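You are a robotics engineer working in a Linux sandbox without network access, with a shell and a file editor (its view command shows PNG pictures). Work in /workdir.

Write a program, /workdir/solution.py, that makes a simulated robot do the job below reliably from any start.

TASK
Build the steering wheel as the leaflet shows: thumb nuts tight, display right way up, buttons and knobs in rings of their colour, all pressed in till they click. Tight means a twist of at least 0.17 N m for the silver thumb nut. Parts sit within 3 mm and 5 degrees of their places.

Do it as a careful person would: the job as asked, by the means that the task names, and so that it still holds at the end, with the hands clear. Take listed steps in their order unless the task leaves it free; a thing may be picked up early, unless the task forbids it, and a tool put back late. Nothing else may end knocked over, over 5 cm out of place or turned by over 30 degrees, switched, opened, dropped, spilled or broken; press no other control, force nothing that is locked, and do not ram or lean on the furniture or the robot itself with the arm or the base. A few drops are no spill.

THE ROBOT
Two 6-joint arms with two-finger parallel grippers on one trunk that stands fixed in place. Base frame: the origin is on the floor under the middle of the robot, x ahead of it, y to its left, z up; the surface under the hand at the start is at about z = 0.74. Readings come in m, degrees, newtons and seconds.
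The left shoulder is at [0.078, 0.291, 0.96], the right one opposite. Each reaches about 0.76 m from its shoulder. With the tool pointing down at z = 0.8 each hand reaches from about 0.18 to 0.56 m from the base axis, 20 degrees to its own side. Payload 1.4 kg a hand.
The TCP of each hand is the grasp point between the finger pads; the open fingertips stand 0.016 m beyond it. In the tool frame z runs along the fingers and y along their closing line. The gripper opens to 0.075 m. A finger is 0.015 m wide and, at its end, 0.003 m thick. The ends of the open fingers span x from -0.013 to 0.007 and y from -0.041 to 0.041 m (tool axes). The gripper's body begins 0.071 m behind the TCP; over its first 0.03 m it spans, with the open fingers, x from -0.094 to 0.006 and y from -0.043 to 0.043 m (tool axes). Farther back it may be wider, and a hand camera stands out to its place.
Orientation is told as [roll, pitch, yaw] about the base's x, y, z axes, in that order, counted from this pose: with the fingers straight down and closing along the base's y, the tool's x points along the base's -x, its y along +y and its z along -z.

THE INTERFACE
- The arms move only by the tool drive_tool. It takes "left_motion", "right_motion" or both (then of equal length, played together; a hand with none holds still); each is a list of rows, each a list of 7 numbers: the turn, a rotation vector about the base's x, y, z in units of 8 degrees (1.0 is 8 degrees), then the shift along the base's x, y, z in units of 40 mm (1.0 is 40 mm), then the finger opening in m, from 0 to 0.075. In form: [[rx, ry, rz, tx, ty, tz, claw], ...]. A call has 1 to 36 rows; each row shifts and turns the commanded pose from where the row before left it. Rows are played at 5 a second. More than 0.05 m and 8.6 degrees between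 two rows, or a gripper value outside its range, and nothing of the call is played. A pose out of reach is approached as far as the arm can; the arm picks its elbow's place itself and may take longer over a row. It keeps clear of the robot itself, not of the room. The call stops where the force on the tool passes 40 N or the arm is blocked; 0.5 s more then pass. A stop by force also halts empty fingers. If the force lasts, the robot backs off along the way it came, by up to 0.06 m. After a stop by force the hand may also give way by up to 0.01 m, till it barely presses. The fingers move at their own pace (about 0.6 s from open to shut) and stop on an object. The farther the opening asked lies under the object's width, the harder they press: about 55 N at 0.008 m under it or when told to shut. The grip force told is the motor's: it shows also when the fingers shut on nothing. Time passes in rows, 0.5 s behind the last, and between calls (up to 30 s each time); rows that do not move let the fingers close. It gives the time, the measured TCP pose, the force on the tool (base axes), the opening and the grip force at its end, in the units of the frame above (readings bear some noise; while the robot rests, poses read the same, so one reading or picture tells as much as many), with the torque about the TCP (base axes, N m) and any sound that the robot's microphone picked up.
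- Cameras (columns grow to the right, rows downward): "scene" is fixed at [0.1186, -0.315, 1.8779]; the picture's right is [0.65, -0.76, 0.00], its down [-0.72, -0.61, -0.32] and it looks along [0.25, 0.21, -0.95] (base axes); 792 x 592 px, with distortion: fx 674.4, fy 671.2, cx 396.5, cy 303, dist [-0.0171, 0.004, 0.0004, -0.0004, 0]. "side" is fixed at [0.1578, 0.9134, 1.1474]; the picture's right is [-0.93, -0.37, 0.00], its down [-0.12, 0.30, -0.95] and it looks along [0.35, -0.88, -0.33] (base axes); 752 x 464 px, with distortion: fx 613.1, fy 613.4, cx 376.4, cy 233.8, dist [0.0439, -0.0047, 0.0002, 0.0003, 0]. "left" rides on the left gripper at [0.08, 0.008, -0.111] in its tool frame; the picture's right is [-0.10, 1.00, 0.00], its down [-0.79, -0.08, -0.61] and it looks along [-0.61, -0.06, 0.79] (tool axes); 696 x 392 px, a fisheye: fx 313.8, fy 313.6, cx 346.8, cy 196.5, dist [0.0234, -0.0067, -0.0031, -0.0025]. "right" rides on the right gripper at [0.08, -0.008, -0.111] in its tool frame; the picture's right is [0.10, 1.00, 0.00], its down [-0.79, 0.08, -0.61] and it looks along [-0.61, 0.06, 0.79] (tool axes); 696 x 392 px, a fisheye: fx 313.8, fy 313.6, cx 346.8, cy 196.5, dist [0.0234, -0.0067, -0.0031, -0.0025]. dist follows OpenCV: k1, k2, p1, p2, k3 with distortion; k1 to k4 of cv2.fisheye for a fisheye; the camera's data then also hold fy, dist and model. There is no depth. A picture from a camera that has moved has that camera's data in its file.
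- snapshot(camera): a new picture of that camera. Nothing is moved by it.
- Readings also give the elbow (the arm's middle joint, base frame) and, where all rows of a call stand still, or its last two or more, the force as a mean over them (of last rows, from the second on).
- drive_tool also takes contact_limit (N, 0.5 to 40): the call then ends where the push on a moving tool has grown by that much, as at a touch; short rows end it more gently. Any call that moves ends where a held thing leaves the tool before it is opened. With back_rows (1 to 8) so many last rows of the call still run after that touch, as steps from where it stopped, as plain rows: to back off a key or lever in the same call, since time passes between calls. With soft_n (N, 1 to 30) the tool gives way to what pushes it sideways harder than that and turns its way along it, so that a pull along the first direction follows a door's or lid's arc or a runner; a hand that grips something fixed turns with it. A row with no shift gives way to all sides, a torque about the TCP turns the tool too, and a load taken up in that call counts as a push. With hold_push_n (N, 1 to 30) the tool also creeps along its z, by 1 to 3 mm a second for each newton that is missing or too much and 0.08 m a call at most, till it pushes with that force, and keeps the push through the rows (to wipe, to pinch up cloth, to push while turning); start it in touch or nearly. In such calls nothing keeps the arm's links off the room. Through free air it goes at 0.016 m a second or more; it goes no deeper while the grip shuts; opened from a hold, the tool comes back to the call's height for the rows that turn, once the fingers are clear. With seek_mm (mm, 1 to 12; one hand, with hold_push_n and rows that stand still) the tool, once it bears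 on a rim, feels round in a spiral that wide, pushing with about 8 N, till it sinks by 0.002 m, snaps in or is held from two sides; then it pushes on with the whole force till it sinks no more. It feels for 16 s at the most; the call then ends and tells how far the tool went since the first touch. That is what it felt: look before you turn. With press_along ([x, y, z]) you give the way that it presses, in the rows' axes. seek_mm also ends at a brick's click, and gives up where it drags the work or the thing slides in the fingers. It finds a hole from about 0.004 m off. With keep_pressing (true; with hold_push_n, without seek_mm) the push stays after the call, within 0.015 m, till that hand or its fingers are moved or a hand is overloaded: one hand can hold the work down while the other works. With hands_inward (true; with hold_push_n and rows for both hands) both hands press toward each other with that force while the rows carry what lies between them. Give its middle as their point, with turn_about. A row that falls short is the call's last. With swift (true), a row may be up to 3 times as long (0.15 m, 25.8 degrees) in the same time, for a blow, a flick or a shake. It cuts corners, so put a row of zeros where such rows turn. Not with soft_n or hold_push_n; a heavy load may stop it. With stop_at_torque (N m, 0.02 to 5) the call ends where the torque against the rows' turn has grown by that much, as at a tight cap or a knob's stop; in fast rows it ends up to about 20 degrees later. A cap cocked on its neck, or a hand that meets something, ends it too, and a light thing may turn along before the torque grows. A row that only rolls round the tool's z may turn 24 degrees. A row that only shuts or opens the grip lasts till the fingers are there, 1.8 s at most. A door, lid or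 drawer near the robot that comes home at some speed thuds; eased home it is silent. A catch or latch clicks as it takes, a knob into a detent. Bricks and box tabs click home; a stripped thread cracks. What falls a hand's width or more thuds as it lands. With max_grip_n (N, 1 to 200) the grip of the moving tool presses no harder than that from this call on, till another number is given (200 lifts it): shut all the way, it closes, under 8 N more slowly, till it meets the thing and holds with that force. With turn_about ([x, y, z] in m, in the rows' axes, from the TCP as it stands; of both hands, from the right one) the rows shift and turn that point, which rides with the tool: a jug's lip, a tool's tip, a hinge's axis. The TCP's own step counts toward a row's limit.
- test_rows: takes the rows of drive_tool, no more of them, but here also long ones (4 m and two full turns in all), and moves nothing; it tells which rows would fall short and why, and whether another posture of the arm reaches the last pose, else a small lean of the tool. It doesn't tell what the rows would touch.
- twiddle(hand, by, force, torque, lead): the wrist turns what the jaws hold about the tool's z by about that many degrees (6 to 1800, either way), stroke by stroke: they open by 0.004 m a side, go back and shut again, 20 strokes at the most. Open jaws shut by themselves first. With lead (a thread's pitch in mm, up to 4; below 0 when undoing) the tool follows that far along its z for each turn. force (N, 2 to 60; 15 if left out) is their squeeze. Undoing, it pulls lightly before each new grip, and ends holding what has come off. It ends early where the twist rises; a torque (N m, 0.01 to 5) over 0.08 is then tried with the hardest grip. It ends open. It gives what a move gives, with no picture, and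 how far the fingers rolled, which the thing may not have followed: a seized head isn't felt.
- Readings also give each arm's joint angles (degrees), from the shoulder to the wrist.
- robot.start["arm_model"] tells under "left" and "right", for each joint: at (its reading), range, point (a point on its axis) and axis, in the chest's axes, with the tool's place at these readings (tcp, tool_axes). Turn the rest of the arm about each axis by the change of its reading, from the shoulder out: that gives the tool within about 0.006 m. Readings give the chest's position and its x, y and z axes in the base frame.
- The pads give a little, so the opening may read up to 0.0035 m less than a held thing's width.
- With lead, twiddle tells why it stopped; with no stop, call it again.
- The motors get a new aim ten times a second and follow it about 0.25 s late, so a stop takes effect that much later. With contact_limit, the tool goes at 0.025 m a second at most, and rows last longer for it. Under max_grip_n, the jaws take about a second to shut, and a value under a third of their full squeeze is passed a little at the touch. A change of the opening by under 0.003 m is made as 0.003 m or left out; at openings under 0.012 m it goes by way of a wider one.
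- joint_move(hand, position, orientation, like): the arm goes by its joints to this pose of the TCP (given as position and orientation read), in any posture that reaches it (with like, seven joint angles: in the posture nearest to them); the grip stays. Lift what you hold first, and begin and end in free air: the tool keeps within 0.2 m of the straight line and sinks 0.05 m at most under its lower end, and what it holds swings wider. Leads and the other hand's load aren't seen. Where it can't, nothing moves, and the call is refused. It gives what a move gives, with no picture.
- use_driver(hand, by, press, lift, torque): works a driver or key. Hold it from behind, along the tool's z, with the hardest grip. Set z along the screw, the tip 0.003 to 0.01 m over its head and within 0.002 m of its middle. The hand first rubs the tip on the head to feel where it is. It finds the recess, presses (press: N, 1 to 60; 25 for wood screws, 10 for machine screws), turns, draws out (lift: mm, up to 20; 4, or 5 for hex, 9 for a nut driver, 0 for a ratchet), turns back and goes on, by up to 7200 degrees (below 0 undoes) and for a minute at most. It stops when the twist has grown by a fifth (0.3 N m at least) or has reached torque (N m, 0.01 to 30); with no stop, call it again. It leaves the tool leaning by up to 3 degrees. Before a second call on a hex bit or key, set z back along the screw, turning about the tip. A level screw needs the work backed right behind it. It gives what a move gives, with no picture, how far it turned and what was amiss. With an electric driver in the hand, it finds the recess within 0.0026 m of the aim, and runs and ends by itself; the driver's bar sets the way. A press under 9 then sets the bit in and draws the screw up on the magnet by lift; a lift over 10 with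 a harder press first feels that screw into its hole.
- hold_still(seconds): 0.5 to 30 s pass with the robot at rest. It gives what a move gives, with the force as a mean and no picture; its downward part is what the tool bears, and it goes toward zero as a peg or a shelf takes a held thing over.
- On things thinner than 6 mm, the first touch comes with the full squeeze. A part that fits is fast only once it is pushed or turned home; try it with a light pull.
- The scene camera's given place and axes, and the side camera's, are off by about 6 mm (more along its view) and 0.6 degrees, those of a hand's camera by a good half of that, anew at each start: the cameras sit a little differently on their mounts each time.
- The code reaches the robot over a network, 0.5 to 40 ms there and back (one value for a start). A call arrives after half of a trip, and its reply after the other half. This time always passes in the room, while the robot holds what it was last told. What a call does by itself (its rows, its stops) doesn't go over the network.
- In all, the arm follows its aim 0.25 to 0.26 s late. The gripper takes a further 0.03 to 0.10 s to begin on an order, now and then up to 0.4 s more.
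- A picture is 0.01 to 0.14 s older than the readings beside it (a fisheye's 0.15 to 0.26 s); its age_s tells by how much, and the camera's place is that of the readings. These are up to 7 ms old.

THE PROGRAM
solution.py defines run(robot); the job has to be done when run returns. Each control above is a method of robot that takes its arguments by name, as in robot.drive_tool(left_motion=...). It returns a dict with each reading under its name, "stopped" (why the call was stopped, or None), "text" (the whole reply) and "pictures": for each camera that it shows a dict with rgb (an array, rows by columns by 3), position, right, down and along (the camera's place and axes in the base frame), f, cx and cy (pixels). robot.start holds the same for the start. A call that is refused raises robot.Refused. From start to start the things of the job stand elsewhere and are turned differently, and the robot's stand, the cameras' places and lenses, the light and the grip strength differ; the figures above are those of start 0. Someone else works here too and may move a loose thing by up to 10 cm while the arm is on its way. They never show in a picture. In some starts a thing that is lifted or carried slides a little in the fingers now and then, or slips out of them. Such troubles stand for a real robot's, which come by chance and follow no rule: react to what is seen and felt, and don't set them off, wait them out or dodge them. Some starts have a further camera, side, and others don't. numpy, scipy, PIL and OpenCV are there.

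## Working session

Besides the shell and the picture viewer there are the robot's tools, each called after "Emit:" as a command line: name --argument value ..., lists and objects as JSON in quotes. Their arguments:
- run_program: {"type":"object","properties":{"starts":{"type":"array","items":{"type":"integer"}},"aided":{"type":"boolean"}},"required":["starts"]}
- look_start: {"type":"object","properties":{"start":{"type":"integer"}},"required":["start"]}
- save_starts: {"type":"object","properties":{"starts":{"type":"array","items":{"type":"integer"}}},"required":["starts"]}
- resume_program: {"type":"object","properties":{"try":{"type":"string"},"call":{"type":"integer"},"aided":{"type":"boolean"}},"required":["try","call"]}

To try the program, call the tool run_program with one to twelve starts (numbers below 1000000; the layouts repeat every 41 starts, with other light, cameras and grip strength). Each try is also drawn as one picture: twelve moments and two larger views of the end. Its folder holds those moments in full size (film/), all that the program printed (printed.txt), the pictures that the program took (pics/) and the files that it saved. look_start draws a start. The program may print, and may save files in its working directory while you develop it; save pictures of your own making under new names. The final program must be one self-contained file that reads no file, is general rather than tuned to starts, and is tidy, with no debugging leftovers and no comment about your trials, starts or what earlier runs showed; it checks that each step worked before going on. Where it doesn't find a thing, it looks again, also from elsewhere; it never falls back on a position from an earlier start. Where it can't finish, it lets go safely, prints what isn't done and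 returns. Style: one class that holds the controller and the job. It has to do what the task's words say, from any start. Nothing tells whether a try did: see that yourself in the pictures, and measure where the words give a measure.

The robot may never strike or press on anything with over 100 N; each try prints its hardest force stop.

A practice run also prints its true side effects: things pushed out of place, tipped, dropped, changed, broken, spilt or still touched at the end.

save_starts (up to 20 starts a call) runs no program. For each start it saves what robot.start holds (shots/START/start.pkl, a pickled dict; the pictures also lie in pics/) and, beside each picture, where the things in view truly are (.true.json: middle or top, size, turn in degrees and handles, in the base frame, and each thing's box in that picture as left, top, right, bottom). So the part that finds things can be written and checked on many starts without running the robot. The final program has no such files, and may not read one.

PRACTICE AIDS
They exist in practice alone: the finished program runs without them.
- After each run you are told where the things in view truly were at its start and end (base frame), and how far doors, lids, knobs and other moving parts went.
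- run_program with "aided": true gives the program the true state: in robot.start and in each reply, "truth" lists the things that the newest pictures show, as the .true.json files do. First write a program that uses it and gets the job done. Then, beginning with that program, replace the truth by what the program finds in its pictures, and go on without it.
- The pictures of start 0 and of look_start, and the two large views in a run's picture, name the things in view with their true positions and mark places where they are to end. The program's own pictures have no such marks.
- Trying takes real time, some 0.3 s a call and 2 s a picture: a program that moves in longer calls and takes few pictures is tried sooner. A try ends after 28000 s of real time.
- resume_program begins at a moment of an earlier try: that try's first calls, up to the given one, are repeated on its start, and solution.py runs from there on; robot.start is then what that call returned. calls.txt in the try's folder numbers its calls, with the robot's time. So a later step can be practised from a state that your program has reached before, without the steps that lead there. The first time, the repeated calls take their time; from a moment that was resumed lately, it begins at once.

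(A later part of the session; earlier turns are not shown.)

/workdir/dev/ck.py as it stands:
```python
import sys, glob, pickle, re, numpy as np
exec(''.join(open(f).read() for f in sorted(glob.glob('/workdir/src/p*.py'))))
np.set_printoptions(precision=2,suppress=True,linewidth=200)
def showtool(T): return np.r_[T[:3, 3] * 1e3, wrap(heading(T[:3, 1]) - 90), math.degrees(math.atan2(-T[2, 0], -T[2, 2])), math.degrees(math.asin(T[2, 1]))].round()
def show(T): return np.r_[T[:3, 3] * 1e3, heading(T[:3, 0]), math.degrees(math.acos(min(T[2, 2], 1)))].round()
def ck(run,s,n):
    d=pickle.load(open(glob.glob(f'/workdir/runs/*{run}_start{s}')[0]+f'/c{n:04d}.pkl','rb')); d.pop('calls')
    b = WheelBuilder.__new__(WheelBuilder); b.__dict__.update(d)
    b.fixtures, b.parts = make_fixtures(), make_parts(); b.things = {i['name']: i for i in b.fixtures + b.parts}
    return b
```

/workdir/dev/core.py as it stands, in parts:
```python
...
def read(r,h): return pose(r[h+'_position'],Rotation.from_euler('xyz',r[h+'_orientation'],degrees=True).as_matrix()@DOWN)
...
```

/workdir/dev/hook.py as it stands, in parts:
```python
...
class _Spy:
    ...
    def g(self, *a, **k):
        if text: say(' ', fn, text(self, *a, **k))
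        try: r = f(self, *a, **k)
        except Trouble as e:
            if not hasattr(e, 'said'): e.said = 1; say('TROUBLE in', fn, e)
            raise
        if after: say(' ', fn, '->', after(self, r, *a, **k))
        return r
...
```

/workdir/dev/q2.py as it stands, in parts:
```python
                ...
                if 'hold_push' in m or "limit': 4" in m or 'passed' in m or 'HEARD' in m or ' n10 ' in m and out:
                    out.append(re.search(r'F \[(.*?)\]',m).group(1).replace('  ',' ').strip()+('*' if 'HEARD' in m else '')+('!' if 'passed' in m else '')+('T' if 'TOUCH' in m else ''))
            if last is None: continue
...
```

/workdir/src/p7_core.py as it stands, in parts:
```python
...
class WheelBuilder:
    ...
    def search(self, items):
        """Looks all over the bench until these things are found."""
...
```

View /workdir/v/a.png

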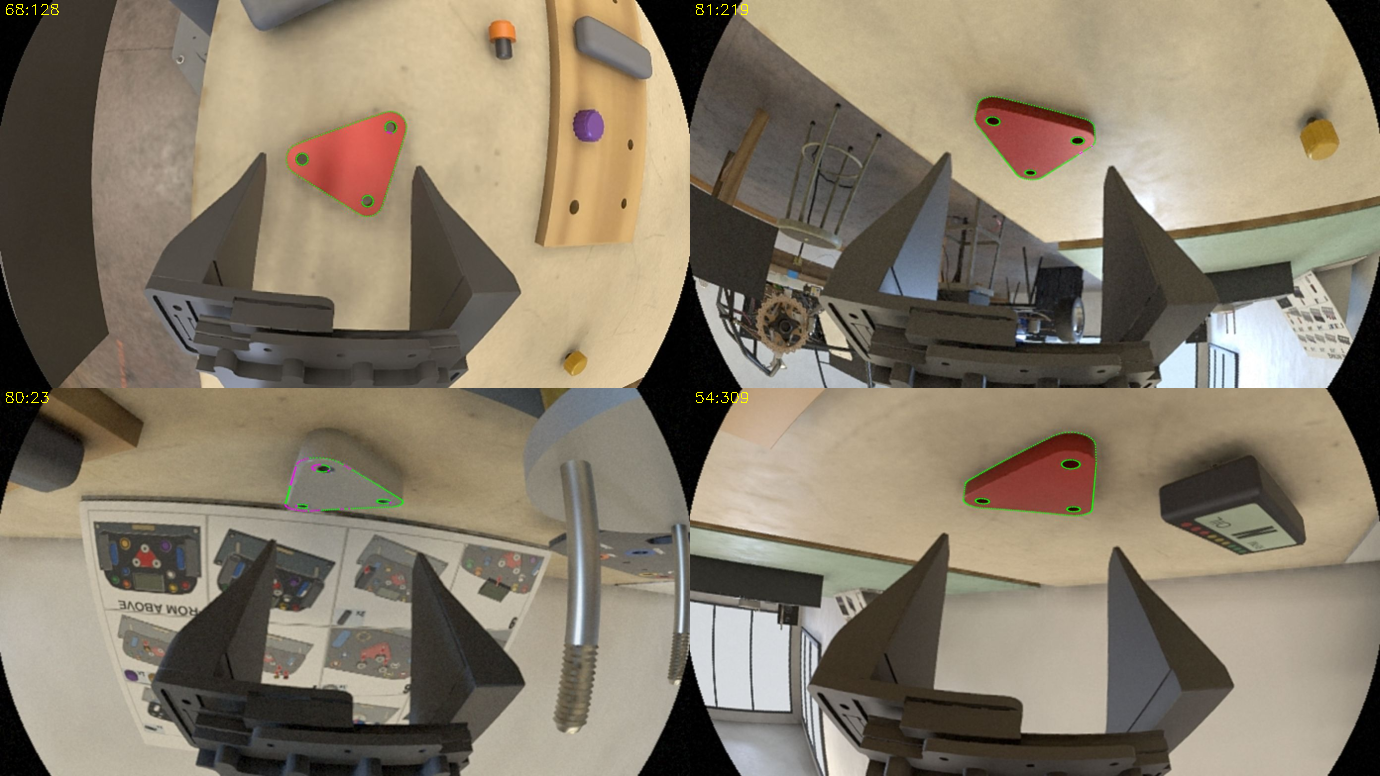

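```bash
cd /workdir && dev/L 021 44 268 292 200 | grep -v "wheel plate ok"; echo; dev/L 021 67 488 506 200 | grep -v "wheel plate ok"
```

```text
[268] d r n7 t536 {'swift': True} F [0.6 -1.5 -0.1] tz 0.03 w5.5 g11 
[269] d r n4 t537 {'swift': True} F [3.3 1.3 0.] tz 0.05 w5.5 g11 
[270] d r n4 t538 {'swift': True} F [-0.9 -1.9 0.3] tz 0.06 w5.5 g12 
[271] d r n4 t540 {'swift': True} F [3. -0.1 0.] tz 0.09 w5.5 g12 
[272] d r n12 t542 {'swift': True} F [2.7 0.6 0.] tz -0.01 w35.6 g0 
[273] d r n17 t546 {'swift': True, 'stop_at_torque': 0.3} F [1.5 0.8 -0.7] tz 0.04 w7.1 g0 
[274] d r n12 t549 {'swift': True} F [1.9 1.1 0.5] tz 0.0 w36.1 g0 
[275] d r n7 t551 {'swift': True} F [1.6 -0.6 -0.3] tz 0.08 w5.5 g16 
[276] d r n4 t553 {'swift': True} F [-3.2 -1.8 -0.1] tz 0.06 w5.5 g15 
[277] d r n4 t554 {'swift': True} F [3.3 -0.5 -0.2] tz 0.07 w5.5 g17 
[278] d r n4 t555 {'swift': True} F [-2.3 -1.4 0.] tz 0.11 w5.5 g16 
[279] d r n1 t556 F [-0.7 -0.4 -1.1] tz 0.03 w36.5 g0 
[280] d r n6 t558 F [3. 0.3 0.2] tz -0.01 w36.5 g0 
[281] seen_at_seat -> (None, '| true [526 -161 808] y136 t0 bel-true [-45.8 -17.5 8.6] y-91 t0')
[282] d r n13 t561 F [2. 0.9 -0.3] tz -0.03 w75.0 g0 
[284] seen_at_seat -> (None, '| true [526 -161 808] y136 t0 bel-true [-45.7 -17.6 8.6] y-91 t0')
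[285] d r n16 t565 F [2.5 1.2 0.7] tz 0.01 w75.0 g0 
[287] seen_at_seat -> (None, '| true [526 -161 808] y136 t0 bel-true [-45.6 -17.6 8.6] y-91 t0')
[287] TROUBLE in confirm the thumb nut 1 does not sit at its seat
[287] recover 
[288] d r n6 t567 F [0.1 -1.6 -1.] tz -0.02 w75.0 g0 
[288] ==== thumb nut 2 t567
[288] plan -> right cost 0.05 tool [366 -131 761 6 16 0] rel pitch 16 w22.0 seat
[289] d r n16 t572 F [0.2 -0.4 1.5] tz 0.0 w75.0 g0 
[290] see r rack ok 0.99 n226 [-1.8 2.1 -1.7 0. 0.3 0.] sd [3.8 2.9 1.9 0.5 0.6 0.5] 
[290] spot r thumb nut 2 0.89 p0.89 e1.00 r0 [368 -130 740 16 0] | true [383 -125 746] y-38 t0 bel-true [-15.3 -5.2 0.3] y16 t0
[291] d r n15 t576 F [-0.2 0.1 1.] tz 0.03 w75.0 g0 
[292] see r rack ok 0.99 n142 [-0.2 0.5 -1.8 -0. 0.1 -0.1] sd [3.6 2.8 1.8 0.5 0.6 0.5] 
[292] see r thumb nut 2 ok 1.01 n84 [0.2 0.1 0.3 0. -0. 0.2] sd [0.5 0.6 0.6 0.3 0.3 5.4] | true [383 -125 746] y-38 t0 bel-true [-15.2 -5.1 0.4] y16 t0
[292] plan -> right cost 0.04 tool [366 -130 761 1 12 0] rel pitch 12 w22.0 seat

[488] d l n6 t1234 {'contact_limit': 15} F [-1.9 1.4 -0.5] tz 0.01 w21.8 g59 
[489] see l thumb nut 3 ok 0.99 n108 [0.2 0.1 0.1 -0.1 -0.9 0.2] sd [0.8 0.5 0.8 0.6 0.7 1.8] | true [545 60 837] y-121 t2 bel-true [-6.2 -1.3 3.9] y-29 t1
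[489] look_at_work -> (([-18.3, 7.1, 24.5]), 'tilt 0.6')
[490] d l n5 t1236 {'contact_limit': 15} F [-0.6 1. 0.1] tz -0.02 w21.8 g60 
[491] see l thumb nut 3 ok 0.99 n108 [0.2 0.1 0.1 -0.2 -0.7 0.2] sd [0.7 0.5 0.7 0.5 0.7 1.7] | true [545 62 828] y-120 t1 bel-true [-6.4 -2.6 3.8] y-29 t0
[491] look_at_work -> (([-18.2, 9.7, 15.6]), 'tilt 0.1')
[492] d l n6 t1238 {'contact_limit': 15} F [-0.5 0. 0.] tz -0.02 w21.8 g59 
[493] d l n7 t1240 {'contact_limit': 4} F [-1.2 -0.2 1.8] tz -0.02 w21.8 g59 row 7: TOUCH 
[494] see l thumb nut 3 ok 0.95 n108 [0.1 0.1 0.1 -0.1 -0.4 0.1] sd [0.7 0.5 0.7 0.5 0.6 1.6] | true [546 63 814] y-121 t1 bel-true [-6.8 -3.3 3.3] y-30 t0
[494] look_at_work -> (([-17.5, 9.8, 0.8]), 'tilt 0.4')
[494] height_over_seat -> 0.8
[495] d l n6 t1242 {'hold_push_n': 2} F [-0.3 -0.1 4.] tz 0.03 w21.8 g59 
[495] release 
[496] d l n1 t1244 F [-1.1 0.4 -0.2] tz 0.0 w32.6 g0 
[497] d l n6 t1245 F [-0.3 0.2 0.2] tz 0.0 w32.6 g0 
[498] seen_at_seat -> (None, '| true [544 63 810] y-125 t22 bel-true [12.2 -13.1 6.2] y-90 t0')
[499] d l n11 t1248 F [2.6 -2.1 0.1] tz -0.01 w74.6 g0 
[501] seen_at_seat -> (None, '| true [544 63 810] y-125 t22 bel-true [12.2 -13.1 6.2] y-90 t0')
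[502] d l n17 t1252 F [-1. 0.5 0.] tz 0.01 w74.6 g0 
[504] seen_at_seat -> (None, '| true [544 63 810] y-125 t22 bel-true [12.2 -13.1 6.2] y-90 t0')
[504] TROUBLE in confirm the thumb nut 3 does not sit at its seat
[504] recover 
[505] d l n6 t1254 F [-3.8 0.8 -0.1] tz -0.02 w74.6 g0 
[505] ==== thumb nut 3 t1254
[505] plan -> left cost 0.07 tool [553 52 831 -30 24 0] rel pitch 24 w22.0 seat
[506] d l n14 t1258 F [-0.5 1.3 -1.3] tz -0.02 w74.6 g0 
```

```bash
cd /workdir && dev/L 021 67 468 488 220 | grep -v "rack"; echo; grep -n "==== thumb nut 1" runs/*021_start44/log.txt; dev/L 021 44 155 182 220 | grep -v "rack"
```

```text
[468] d l n8 t1182 {'contact_limit': 15} F [2.1 -0.7 3.9] tz 0.01 w21.8 g60 
[469] d l n7 t1183 {'contact_limit': 4} F [-3.1 2.2 -0.6] tz 0.0 w21.8 g59 row 4: TOUCH 
[470] see l thumb nut 3 ok 0.99 n102 [-0.1 0.6 0.1 0.5 -0.7 -0.5] sd [1.4 0.8 1.2 0.7 0.8 2.4] | true [556 62 828] y-121 t5 bel-true [-5.9 -4.7 1.8] y-31 t3
[470] see l wheel plate ok 0.96 n438 [0.4 -0.6 1.2 -0.2 -0. 0.] sd [3.7 4.5 5.3 0.5 0.7 0.6] | true [598 55 800] y-90 t0 bel-true [-4.9 -4.9 -0.2] y-90 t0
[470] look_at_work -> (([-6.4, 8. , 12.4]), 'tilt 2.9')
[470] height_over_seat -> 12.4
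[471] d l n2 t1200 {'hold_push_n': 8, 'seek_mm': 4} F [-2.1 1.2 8.5] tz -0.03 w21.8 g60 {'went since the first tou': [-0.0003, 0.0004, -0.0021]}
[472] see l thumb nut 3 ok 0.94 n102 [-0.2 0.7 0.4 -0.6 -2.4 -0.4] sd [1.4 0.8 1.2 0.7 0.8 2.4] | true [556 62 826] y-120 t4 bel-true [-6.8 -4.4 0.8] y-30 t2
[472] see l wheel plate ok 0.96 n437 [-0.1 -1. -1.3 -0.1 0. 0.2] sd [3.8 4.6 5.4 0.6 0.8 0.6] | true [598 55 800] y-90 t0 bel-true [-5. -4.8 -0.3] y-90 t0
[472] look_at_work -> (([-6.8, 8.6, 11.9]), 'tilt 2.1')
[472] height_over_seat -> 11.9
[473] d l n6 t1202 {'hold_push_n': 2} F [-2.6 2.1 3.9] tz 0.0 w21.8 g59 
[474] d l n8 t1204 F [-1.3 0.8 -0.5] tz 0.02 w21.8 g59 
[475] see l thumb nut 3 ok 0.82/0.89 n105 [-1. 0.8 1.1 -1.1 -2. -0.5] sd [1.4 0.8 1.2 0.7 0.8 2.4] | true [560 59 848] y-120 t4 bel-true [-7.2 -4.2 2.2] y-30 t1
[475] see l wheel plate ok 0.96 n414 [0.1 -0.9 0.1 -0.2 0.1 -0.1] sd [3. 3.3 4.4 0.4 0.6 0.4] | true [598 55 800] y-90 t0 bel-true [-4.9 -5. -0.3] y-90 t0
[475] look_at_work -> (([-3.3, 5.3, 34.]), 'tilt 1.4')
[476] d l n5 t1206 {'contact_limit': 15} F [-0.8 0. 0.4] tz 0.0 w21.8 g59 
[477] see l thumb nut 3 ok 0.74/0.75 n106 [-0.5 0.5 0.5 -0.3 -0.9 -0.2] sd [1.1 0.7 1. 0.6 0.7 2.2] | true [560 55 842] y-121 t4 bel-true [-8. -2.4 3.1] y-31 t1
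[477] see l wheel plate ok 0.96 n428 [0.4 0.2 -0.5 -0.1 0.1 0.1] sd [1.5 1.5 2.4 0.2 0.3 0.2] | true [598 55 800] y-90 t0 bel-true [-4.9 -5. -0.3] y-90 t0
[477] look_at_work -> (([-4.3, 2.3, 29.3]), 'tilt 1.5')
[478] d l n5 t1208 {'contact_limit': 15} F [-1.3 0.2 0.4] tz -0.02 w21.8 g59 
[479] see l thumb nut 3 ok 1.00 n108 [0.2 0.2 -0. 0.1 -0.8 0.4] sd [1. 0.6 0.9 0.6 0.7 2.1] | true [556 57 830] y-120 t3 bel-true [-7.5 -3.3 3.2] y-30 t1
[479] see l wheel plate ok 0.96 n440 [0.5 0.2 0.3 -0. -0.1 0.1] sd [1.4 1.3 2.3 0.2 0.3 0.2] | true [598 55 800] y-90 t0 bel-true [-4.9 -5. -0.3] y-90 t0
[479] look_at_work -> (([-8. , 3.6, 16.8]), 'tilt 0.8')
[480] d l n6 t1210 {'contact_limit': 15} F [0.7 0.5 8.] tz 0.02 w21.8 g58 
[481] d l n8 t1211 {'contact_limit': 4} F [-2.5 0.8 0.] tz -0.05 w21.8 g59 row 4: TOUCH 
[482] see l thumb nut 3 ok 1.00 n108 [0.3 0.1 -0. -0.2 -0.8 0.1] sd [0.9 0.6 0.8 0.6 0.7 1.9] | true [556 56 830] y-120 t3 bel-true [-7. -1.4 2.8] y-30 t2
[482] see l wheel plate ok 0.95 n442 [1.1 1. 0.8 0. -0.2 0.1] sd [3.1 3.9 4.4 0.5 0.6 0.5] | true [598 55 800] y-90 t0 bel-true [-4.9 -5. -0.3] y-90 t0
[482] look_at_work -> (([-8. , 3.6, 15.9]), 'tilt 1.3')
[482] height_over_seat -> 15.9
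[483] d l n2 t1228 {'hold_push_n': 8, 'seek_mm': 6} F [-1.5 0. 8.7] tz -0.03 w21.8 g59 {'left hand out of reach, ': "row 2 (row 2: the arm can't take that pose from this posture; short by 0.0 m and 0.0 degrees)", 'went s
[484] see l thumb nut 3 ok 0.98 n108 [0.2 0.1 0.1 -0.4 -1.2 0.3] sd [0.9 0.6 0.8 0.6 0.7 1.9] | true [557 57 829] y-120 t6 bel-true [-9.9 -3.5 1.5] y-30 t4
[484] see l wheel plate ok 0.96 n441 [-1.6 -1. -1.2 0.2 0.1 -0.2] sd [3.7 4.7 5.2 0.5 0.7 0.6] | true [598 55 800] y-90 t0 bel-true [-4.9 -5. -0.3] y-90 t0
[484] look_at_work -> (([-7.3, 4.3, 15.4]), 'tilt 3.8')
[484] height_over_seat -> 15.4
[485] d l n6 t1230 {'hold_push_n': 2} F [1.7 -0.3 4.5] tz -0.01 w21.8 g60 
[486] d l n7 t1232 F [-3.9 2.2 -0.8] tz -0.03 w21.8 g59 
[487] see l thumb nut 3 ok 0.76/0.66 n108 [0.1 0.1 -0. -0.1 -0.8 0.2] sd [0.9 0.6 0.8 0.6 0.7 1.9] | true [549 59 848] y-120 t4 bel-true [-8.8 -3.3 2.7] y-30 t2
[487] see l wheel plate ok 0.95 n411 [-1.2 -0.3 -0.6 0.1 0.2 -0.2] sd [2.9 3.3 4.1 0.4 0.6 0.4] | true [598 55 800] y-90 t0 bel-true [-4.9 -5. -0.3] y-90 t0
[487] look_at_work -> (([-14.7, 6. , 35.]), 'tilt 1.8')
[488] d l n6 t1234 {'contact_limit': 15} F [-1.9 1.4 -0.5] tz 0.01 w21.8 g59 

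245:[140] ==== thumb nut 1  t236
601:[426] ==== thumb nut 1  t905
[155] see r thumb nut 1 ok 0.94 n84 [-0.2 -0.1 0.1 -0.2 0.1 0.1] sd [1.1 0.5 1. 1. 1.1 1.5] | true [497 -168 869] y-54 t0 bel-true [-17.2 -8.2 0.9] y14 t0
[155] see r wheel plate ok 0.94 n432 [-0.1 -1.3 -0.9 -0.2 0.1 0.1] sd [3.4 3.1 3.1 0.4 0.6 0.6] | true [497 -145 800] y-90 t0 bel-true [-15.5 -6.6 0.2] y-91 t0
[155] look_at_work -> (([-0.1, 3.5, 54.1]), 'tilt 0.6')
[156] d r n7 t262 {'contact_limit': 15} F [-1.2 0.5 1.5] tz -0.04 w20.4 g52 
[157] see r thumb nut 1 ok 0.98 n87 [-0.2 -0.1 0.3 0.1 -0.2 -0.] sd [1.1 0.4 0.9 0.8 0.9 1.5] | true [494 -170 847] y-54 t0 bel-true [-16.4 -8.5 1.] y14 t0
[157] see r wheel plate ok 0.93 n488 [0.9 -1.1 -0.4 0.1 -0.1 -0.1] sd [1.7 1.5 1.6 0.2 0.3 0.3] | true [497 -145 800] y-90 t0 bel-true [-15.5 -6.6 0.2] y-91 t0
[157] look_at_work -> (([-3.2, 1.1, 31.7]), 'tilt 0.1')
[158] d r n5 t263 {'contact_limit': 15} F [-0.1 -0.6 0.6] tz 0.0 w20.4 g51 
[159] see r thumb nut 1 ok 0.99 n87 [-0.2 -0.1 0.2 0. -0. -0.] sd [1. 0.4 0.9 0.7 0.9 1.4] | true [497 -172 835] y-54 t1 bel-true [-17.9 -7.6 1.4] y14 t0
[159] see r wheel plate ok 0.94 n517 [-0.4 -0.2 -0.1 0. 0. -0.] sd [1.4 1.3 1.3 0.2 0.3 0.2] | true [497 -145 800] y-90 t0 bel-true [-15.5 -6.6 0.2] y-91 t0
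[159] look_at_work -> (([-0.6, -0.8, 19.9]), 'tilt 0.2')
[160] d r n6 t265 {'contact_limit': 15} F [-1.5 -0.6 0.2] tz 0.06 w20.4 g51 
[161] d r n8 t267 {'contact_limit': 4} F [-2.9 -0.9 -1.1] tz -0.03 w20.3 g51 row 6: TOUCH 
[162] see r thumb nut 1 ok 1.01 n85 [-0.2 -0. 0.1 0. -0.2 -0.] sd [1. 0.4 0.9 0.6 0.8 1.4] | true [497 -172 822] y-54 t0 bel-true [-18.3 -6.5 2.2] y14 t0
[162] see r wheel plate ok 0.95 n535 [-0.7 0.7 0.1 -0.1 0. 0.1] sd [3.5 3.1 3.4 0.4 0.7 0.5] | true [497 -145 800] y-90 t0 bel-true [-15.5 -6.6 0.2] y-91 t0
[162] look_at_work -> (([-0.7, -0.7, 7.5]), 'tilt 0.1')
[162] height_over_seat -> 7.5
[163] d r n6 t269 {'hold_push_n': 2} F [-2. -0.6 2.7] tz -0.06 w20.3 g51 
[163] release 
[164] d r n1 t270 F [-0. -0.1 1.4] tz 0.0 w31.4 g0 
[165] d r n6 t271 F [-0.2 0.2 -1.3] tz 0.01 w31.4 g0 
[166] see r wheel plate ok 0.93 n464 [-0.5 0.4 1.3 -0.1 -0. 0.1] sd [2.6 1.9 2.4 0.3 0.5 0.3] | true [497 -145 800] y-90 t0 bel-true [-15.5 -6.6 0.3] y-91 t0
[166] seen_at_seat -> (([-0. , -0.5, 6.9, 0.1, -0. , -0.]), '| true [497 -172 822] y-54 t0 bel-true [-17. -6.6 -5.4] y-91 t0')
[166] plan_strokes -> ('right', 'pitch 2', 106, -74)
[167] d r n5 t273 F [-3.3 -0.5 -0.6] tz -0.02 w36.3 g0 
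[168] see r wheel plate ok 0.94 n416 [-5.5 -0.3 -0.9 -0.3 1. 0.1] sd [2.9 2.7 2.7 0.4 0.6 0.5] | true [497 -145 800] y-90 t0 bel-true [-15.4 -6.7 0.3] y-91 t0
[169] d r n8 t275 {'contact_limit': 15} F [-1.6 0. -0.6] tz 0.0 w36.3 g0 
[170] see r wheel plate ok 0.93 n375 [4. 1. -0.4 0.2 -0.6 0.] sd [1.7 1.4 1.6 0.2 0.4 0.3] | true [497 -145 800] y-90 t0 bel-true [-15.5 -6.6 0.2] y-91 t0
[171] d r n6 t277 {'contact_limit': 15} F [1.3 0.2 0.3] tz -0.04 w36.3 g0 
[172] d r n6 t279 {'contact_limit': 15} F [-1.2 -0.7 0.8] tz -0.03 w36.3 g0 
[173] d r n6 t281 {'swift': True} F [-1.8 -0.5 -0.7] tz -0.02 w36.3 g0 
[174] d r n7 t282 {'swift': True} F [1.9 -0.1 -0.7] tz 0.07 w36.3 g0 
[175] d r n4 t284 {'swift': True} F [2.3 1.8 -0.7] tz 0.03 w36.3 g0 
[176] d r n4 t285 {'swift': True} F [2.2 1.8 -0.1] tz 0.03 w36.3 g0 
[177] d r n4 t286 {'swift': True} F [1.5 1.3 -0.4] tz 0.02 w36.3 g0 
[178] d r n12 t289 {'swift': True} F [0.4 0.7 -0.3] tz 0.03 w36.3 g0 
[179] d r n17 t293 {'swift': True, 'stop_at_torque': 0.3} F [3.5 -2.8 4.] tz 0.08 w20.9 g25 
[180] d r n17 t297 {'swift': True} F [2.5 1.2 -0.3] tz -0.02 w35.8 g0 
[181] d r n17 t301 {'swift': True, 'stop_at_torque': 0.3} F [1.8 0.9 0.2] tz 0.04 w17.8 g0 
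[182] d r n17 t305 {'swift': True} F [4.1 0.2 -1.] tz -0.03 w35.8 g0 
```

```bash
cd /workdir && cat > /tmp/t.py <<'EOF'
exec(open('/workdir/dev/ck.py').read())
for d in sorted(glob.glob('/workdir/runs/*021_start*')):
    L=open(d+'/log.txt').read().split('\n'); name=None
    for i,l in enumerate(L):
        if '====' in l: name=' '.join(l.split()[2:5])
        if 'plan_strokes' in l:
            seen=[m for m in L[i-3:i] if 'seen_at' in m]; z=re.search(r'true \[ *\d+ +-?\d+ +(\d+)\] y\S+ t(\d+)',seen[-1]).groups() if seen else ''
            st=[];n=0;tw=[]
            for m in L[i+1:]:
                if 'seen_at' in m: end=re.search(r'true \[ *\d+ +-?\d+ +(\d+)\]',m).group(1); break
                if 'TROUBLE' in m: end='TR'; break
                if 'stop_at_torque' in m:
                    n+=1; st.append('%.0f/'%float(re.search(r'F \[(.*?)\]',m).group(1).split()[2])+re.search(r' w([\d.]+)',m).group(1)+'/'+re.search(r' g(\d+)',m).group(1)+('S' if 'row' in m else ''))
                if ' tz ' in m: tw.append(float(re.search(r'tz (\S+)',m).group(1)))
            print(d[-2:],l.split()[0],name[-1],z,l.split('->')[1].replace("'",''),n,' '.join(st[:3]),'..',st[-1:],'max tz',max(tw),end)
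EOF
python /tmp/t.py
```

```text
41 [172] 1 ('822', '0')  (right, pitch 10, 117, -63) 13 -0/20.8/21 5/20.8/21 1/20.8/21 .. ['-0/21.8/31'] max tz 0.53 816
41 [242] 2 ('822', '0')  (right, pitch 18, 103, -37) 17 5/20.8/20 2/20.8/22 1/20.8/21 .. ['-1/20.5/28'] max tz 0.57 816
41 [332] 3 ('822', '0')  (right, pitch 6, 120, -60) 13 0/20.8/21 -0/20.8/21 0/20.8/22 .. ['1/21.8/31'] max tz 0.5 816
43 [395] 1 ('822', '0')  (right, pitch 46, 77, -23) 24 1/20.5/21 -0/20.5/24 1/20.5/23 .. ['-1/21.3/28'] max tz 0.43 816
43 [499] 2 ('822', '0')  (left, pitch 46, 23, -77) 33 0/20.9/24 1/21.3/26 0/22.0/27 .. ['1/14.8/0'] max tz 0.4 816
43 [669] 3 ('824', '18')  (left, pitch 46, 29, -91) 20 1/20.5/21 0/21.7/33 1/20.9/22 .. ['0/21.3/30'] max tz 0.49 816
44 [166] 1 ('822', '0')  (right, pitch 2, 106, -74) 23 4/20.9/25 0/17.8/0 -0/17.8/0 .. ['-1/7.1/0'] max tz 0.11 808
44 [314] 2 ('822', '0')  (right, pitch 2, 113, -67) 13 -0/20.7/27 -1/20.9/23 2/20.9/23 .. ['0/21.8/31'] max tz 0.47 816
44 [384] 3 ('822', '0')  (right, pitch 2, 111, -69) 13 0/20.7/27 -0/20.9/24 0/20.9/24 .. ['2/21.1/26S'] max tz 0.48 816
44 [464] 1 ('822', '0')  (right, pitch 2, 106, -74) 13 -1/20.7/25 -0/20.9/24 -0/20.9/24 .. ['0/21.8/31'] max tz 0.48 816
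50 [194] 1 ('822', '0')  (right, pitch 18, 95, -55) 15 0/21.1/32 1/20.8/26 0/21.5/34 .. ['3/20.8/23S'] max tz 0.46 816
50 [270] 2 ('822', '0')  (right, pitch 30, 96, -44) 17 -0/21.8/40 0/21.8/34 -1/21.8/29 .. ['-1/21.1/29'] max tz 0.48 816
50 [348] 3 ('822', '0')  (right, pitch 6, 117, -63) 12 -0/20.8/31 0/20.8/23 -0/20.8/24 .. ['0/20.5/29S'] max tz 0.44 816
67 [187] 1 ('822', '0')  (left, pitch 46, 28, -82) 21 1/21.4/32 -2/21.8/29 -2/20.8/17 .. ['2/20.8/23S'] max tz 0.36 816
67 [287] 2 ('822', '0')  (left, pitch 42, 37, -83) 35 -3/21.8/35 -1/20.8/18 -2/20.5/25 .. ['0/12.2/0S'] max tz 0.64 816
67 [676] 3 ('822', '0')  (left, pitch 38, 38, -92) 18 -3/21.8/35 -5/21.8/27 -4/20.8/19 .. ['-4/21.4/20'] max tz 0.45 816
68 [198] 1 ('822', '0')  (left, pitch 22, 39, -101) 17 0/20.8/27 1/20.8/25 -1/20.8/23 .. ['-0/21.1/28'] max tz 0.55 816
68 [274] 2 ('822', '0')  (left, pitch 14, 54, -106) 15 -0/20.8/29 5/22.0/35 0/20.8/20 .. ['0/21.7/25'] max tz 0.48 816
68 [348] 3 ('822', '0')  (left, pitch 6, 62, -118) 23 6/21.7/31 -0/18.9/0 -0/17.7/0 .. ['-0/8.7/0'] max tz 0.3 816
81 [309] 2 ('818', '22')  (right, pitch 46, 81, -29) 0  .. [] max tz 0.02 TR
81 [397] 1 ('812', '47')  (right, pitch 42, 81, -39) 27 -1/17.7/0 1/17.7/0 1/16.5/0 .. ['1/4.6/0S'] max tz 0.34 808
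81 [505] 2 ('808', '0')  (right, pitch 46, 81, -29) 27 0/18.2/0 0/17.3/0 0/17.3/0 .. ['1/5.5/4'] max tz 0.4 808
81 [663] 3 ('822', '0')  (right, pitch 34, 90, -40) 19 0/21.7/38 0/20.7/22 0/20.7/24 .. ['-0/21.3/27'] max tz 0.46 816
81 [727] 2 ('816', '0')  (right, pitch 46, 81, -29) 29 -0/17.7/0 -0/17.7/0 0/16.5/0 .. ['1/4.0/0S'] max tz 0.42 808
81 [848] 2   (right, pitch 46, 81, -29) 0  .. [] max tz 0.03 TR
```

```bash
cd /workdir && dev/L 021 68 511 526 200 | grep -v -E "rack|wheel plate ok"; dev/L 021 68 686 696 200 | grep -v -E "rack|wheel plate ok"; dev/L 021 68 1008 1018 200 | grep -v -E "rack|wheel plate ok"; dev/L 021 68 888 896 200 | grep -v -E "rack|wheel plate ok"
```

```text
[511] d l n6 t1110 F [-0.8 0.5 -1.4] tz -0.03 w35.0 g0 
[511] GIVE UP thumb nut 3
[511] ==== white button t1110
[511] plan -> left cost 0.67 tool [297 -17 778 -55 8 0] rel pitch 8 w18.0 seat
[512] d l n13 t1114 F [-0.2 0. 1.3] tz -0.02 w75.0 g0 
[513] spot l white button 1.02 p1.03 e0.98 r-1 [299 -17 758 94 0] | true [288 -17 758] y-90 t0 bel-true [11.4 -0.5 0.2] y94 t0
[514] d l n16 t1119 F [-1.5 2.1 1.] tz 0.03 w75.0 g0 
[515] see l white button ok 0.99 n73 [0.2 0.1 -0.1 -0. -0. -2.] sd [0.7 0.6 0.8 0.3 0.3 5.4] | true [288 -17 758] y-90 t0 bel-true [11.7 -0.5 0.2] y92 t0
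[515] see l red button ok 0.86 n107 [0.3 -0.1 0.2 2.1 2. 0.5] sd [0.4 0.6 0.9 4.5 2.5 1.8] | true [328 6 749] y-155 t73 bel-true [11.5 1.2 -0.3] y42 t72
[515] plan -> left cost 0.66 tool [299 -16 778 -58 8 0] rel pitch 8 w18.0 seat
[516] d l n9 t1122 F [-0.9 1.8 0.8] tz -0.03 w31.0 g0 
[517] see l white button ok 0.97 n81 [-0.8 -0.9 0.3 -0.1 -0. 1.6] sd [2.8 3. 2.5 0.5 0.5 4.2] | true [288 -17 758] y-90 t0 bel-true [11.5 -0.4 0.2] y93 t0
[518] d l n7 t1125 {'contact_limit': 15} F [-0.6 0.2 0.8] tz -0.07 w31.0 g0 
[519] see l white button ok 1.00 n90 [-0.5 -0.4 0.2 -0. 0. -0.7] sd [1.5 1.7 1.9 0.4 0.4 3.3] | true [288 -17 758] y-90 t0 bel-true [11.5 -0.4 0.2] y93 t0
[520] d l n6 t1126 {'contact_limit': 15} F [-0.6 1.6 1.1] tz 0.01 w31.0 g0 
[521] d l n6 t1128 {'contact_limit': 8} F [-0.3 0.1 1.] tz 0.0 w31.0 g0 
[522] d l n1 t1129 F [-0.4 1.4 2.] tz -0.03 w16.4 g52 
[523] d l n6 t1131 F [0.6 -1.2 -1.] tz 0.03 w16.4 g52 
[524] see l white button ok 0.90 n81 [0.1 -0.3 0.3 -0.9 -0.5 0.1] sd [1.2 1.4 1.5 2.7 2.1 1.5] | true [288 -17 788] y-90 t0 bel-true [11.4 -1.2 0.6] y-57 t1
[524] TROUBLE in plan_load the white button is held askew
[524] recover 
[525] d l n6 t1134 F [0.7 0.1 -0.5] tz -0.05 w16.4 g52 
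[525] TROUBLE in plan_load the white button is held askew
[525] lay_down 
[526] d l n4 t1138 F [0.6 0.8 0.5] tz -0.01 w16.4 g52 
[686] d r n26 t1433 F [1.2 -0.7 0.5] tz -0.05 w0.0 g40 
[687] d l n23 t1438 F [-1.4 0.4 -0.4] tz -0.04 w74.7 g0 
[688] see l wheel plate NO 0.00 n0 [0. 0. 0. 0. 0. 0.] sd [0.4 0.6 0.8 0.1 0.2 0.2] | true [498 54 800] y-90 t0 bel-true [9.2 4.8 0.7] y-89 t0
[688] spot l red button 0.86 p0.88 e0.96 r1 [338 7 749 27 73] | true [328 6 749] y-155 t73 bel-true [10.3 0.8 -0.3] y27 t73
[689] d l n16 t1442 F [-0.4 -0.3 0.] tz 0.0 w74.7 g0 
[690] see l red button ok 0.90 n107 [0.1 0.1 -0.1 -2.5 -3.2 -1.2] sd [0.6 0.5 0.5 5.8 3.5 2.2] | true [328 6 749] y-155 t73 bel-true [10.5 0.9 -0.3] y15 t71
[690] see l white button ok 0.91 n72 [-0.7 -0.3 0.9 -1.3 -1.2 -0.] sd [4.1 4.3 4.1 3.1 3. 5.] | true [288 -17 758] y-90 t0 bel-true [10. -0.6 0.5] y-57 t3
[690] plan -> left cost 0.44 tool [348 11 764 27 -5 0] rel pitch 66 w18.0 seat
[691] d l n20 t1448 F [-0.8 0.4 1.] tz -0.03 w31.0 g0 
[692] see l red button ok 1.01 n136 [-0.8 0.1 -1.1 0.1 0.5 -0.2] sd [3.5 3.1 2.8 4.2 2.4 1.7] | true [328 6 749] y-155 t73 bel-true [10.5 0.8 -0.3] y15 t72
[693] d l n8 t1451 {'contact_limit': 15} F [0.1 -0.2 0.2] tz -0.02 w31.0 g0 
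[694] see l red button ok 0.99 n155 [0.8 0. -1.1 0.6 -0.4 0.1] sd [1.6 1.3 1.9 4.1 2.2 1.6] | true [328 6 749] y-155 t73 bel-true [10.5 0.8 -0.4] y16 t71
[695] d l n6 t1453 {'contact_limit': 15} F [-4. 2.7 14.] tz 0.18 w30.7 g0 
[696] d l n7 t1454 {'contact_limit': 8} F [-1. -0.2 5.6] tz 0.1 w31.0 g0 row 4: TOUCH 
[696] TROUBLE in pick the fingers met something beside the red button
[696] recover 
[1008] see r right grip ok 0.65/0.68 n135 [-0.4 4.9 1.4 0.5 -0.3 0.3] sd [4.3 3.5 2.1 0.5 0.6 0.8] 
[1008] plan -> left cost 0.55 tool [255 -182 769 -143 28 0] rel pitch 28 w28.0 seat
[1009] d r n16 t2040 F [-0.9 2.4 -1.] tz -0.01 w75.0 g0 
[1010] d l n31 t2046 F [-0.3 3.6 -1.1] tz 0.0 w75.0 g0 
[1011] spot l right grip 0.59 p0.73 e0.62 r0 [202 -92 748 -89 0] 
[1012] d l n17 t2051 F [-0.5 0. 2.] tz 0.04 w75.0 g0 
[1014] d l n12 t2054 F [0.4 0. 1.2] tz 0.01 w75.0 g0 {'left hand out of reach, ': "row 10 (row 10: the arm would meet the robot's body; short by 0.012 m and 0.0 degrees)"}
[1015] spot l right grip 0.57 p0.65 e0.76 r1 [280 -175 748 -143 42] 
[1015] plan -> left cost 2.38 tool [277 -168 763 -144 16 8] rel pitch 37 w29.3 ROUGH 1 -34
[1016] d l n17 t2059 F [-0.4 1.3 1.] tz 0.04 w40.9 g0 
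[1017] see l right grip NO 0.03/0.04 n168 [-2.1 -3. 2.9 -0.4 -0.1 -0.5] sd [3.8 3.7 3.9 0.7 0.5 1.] 
[1017] TROUBLE in approach the right grip does not show under the fingers
[1017] recover 
[1018] d l n6 t2061 F [0.4 -0.2 -0.7] tz 0.03 w40.9 g0 
[1018] ==== right grip t2061
[1018] plan -> right cost 2.37 tool [276 -170 763 42 0 -4] rel pitch 38 w30.7 ROUGH 5 38
[888] see r display ok 0.70/0.75 n184 [-2.8 -1.4 2.2 -0. -0.1 0.2] sd [2.8 3.7 3.9 0.4 0.5 0.7] | true [743 -262 752] y118 t0 bel-true [16. 5.8 0.] y120 t0
[888] plan -> right cost 4.08 tool [744 -244 766 -30 49 16] rel pitch 51 w59.8 ROUGH 29 16
[889] d r n9 t1829 F [-2.9 -0.7 1.] tz -0.02 w70.1 g0 
[890] see r display ok 0.73/0.76 n248 [1.1 2.3 0.8 -0.2 0.1 -0.3] sd [3. 4.8 4.8 0.4 0.6 0.7] | true [743 -262 752] y118 t0 bel-true [17.4 7.5 0.1] y120 t0
[891] d r n8 t1832 {'contact_limit': 15} F [-3.9 0. 0.6] tz 0.0 w70.1 g0 
[892] see r display ok 0.59/0.60 n255 [0.4 0.8 0.3 -0.3 0. -0.2] sd [1.6 2.6 2.8 0.3 0.4 0.4] | true [743 -262 752] y118 t0 bel-true [17.9 8.1 0.1] y120 t0
[893] d r n5 t1833 {'contact_limit': 15} F [-0.2 0.3 0.5] tz 0.0 w70.1 g0 
[894] d r n6 t1835 {'contact_limit': 8} F [-2. -0.6 1.3] tz 0.03 w70.1 g0 
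[895] d r n1 t1836 F [-0.1 -0.2 3.9] tz -0.01 w15.2 g52 
[896] d r n1 t1838 F [0. -0.2 1.] tz -0.01 w70.4 g0 
[896] TROUBLE in pick the fingers did not shut on the display
[896] recover 
```

```bash
cd /workdir && dev/M 021 68 517 519 524 693 1015 1017 cols=3 w=520
```

```text
[ WARN:0@0.024] global loadsave.cpp:275 findDecoder imread_('/workdir/runs/021_start68/o0693.jpg'): can't open/read file: check file path/integrity
Traceback (most recent call last):
  File "/workdir/dev/M", line 13, in <module>
    w=int(o.get('w',464)); im=cv2.resize(im,(w,im.shape[0]*w//im.shape[1]),interpolation=cv2.INTER_AREA)
                                               ^^^^^^^^
AttributeError: 'NoneType' object has no attribute 'shape'
```

```bash
cd /workdir && dev/M 021 68 690 694 1008 1011 1015 1017 cols=3 w=520
```

```text
(no output)
```

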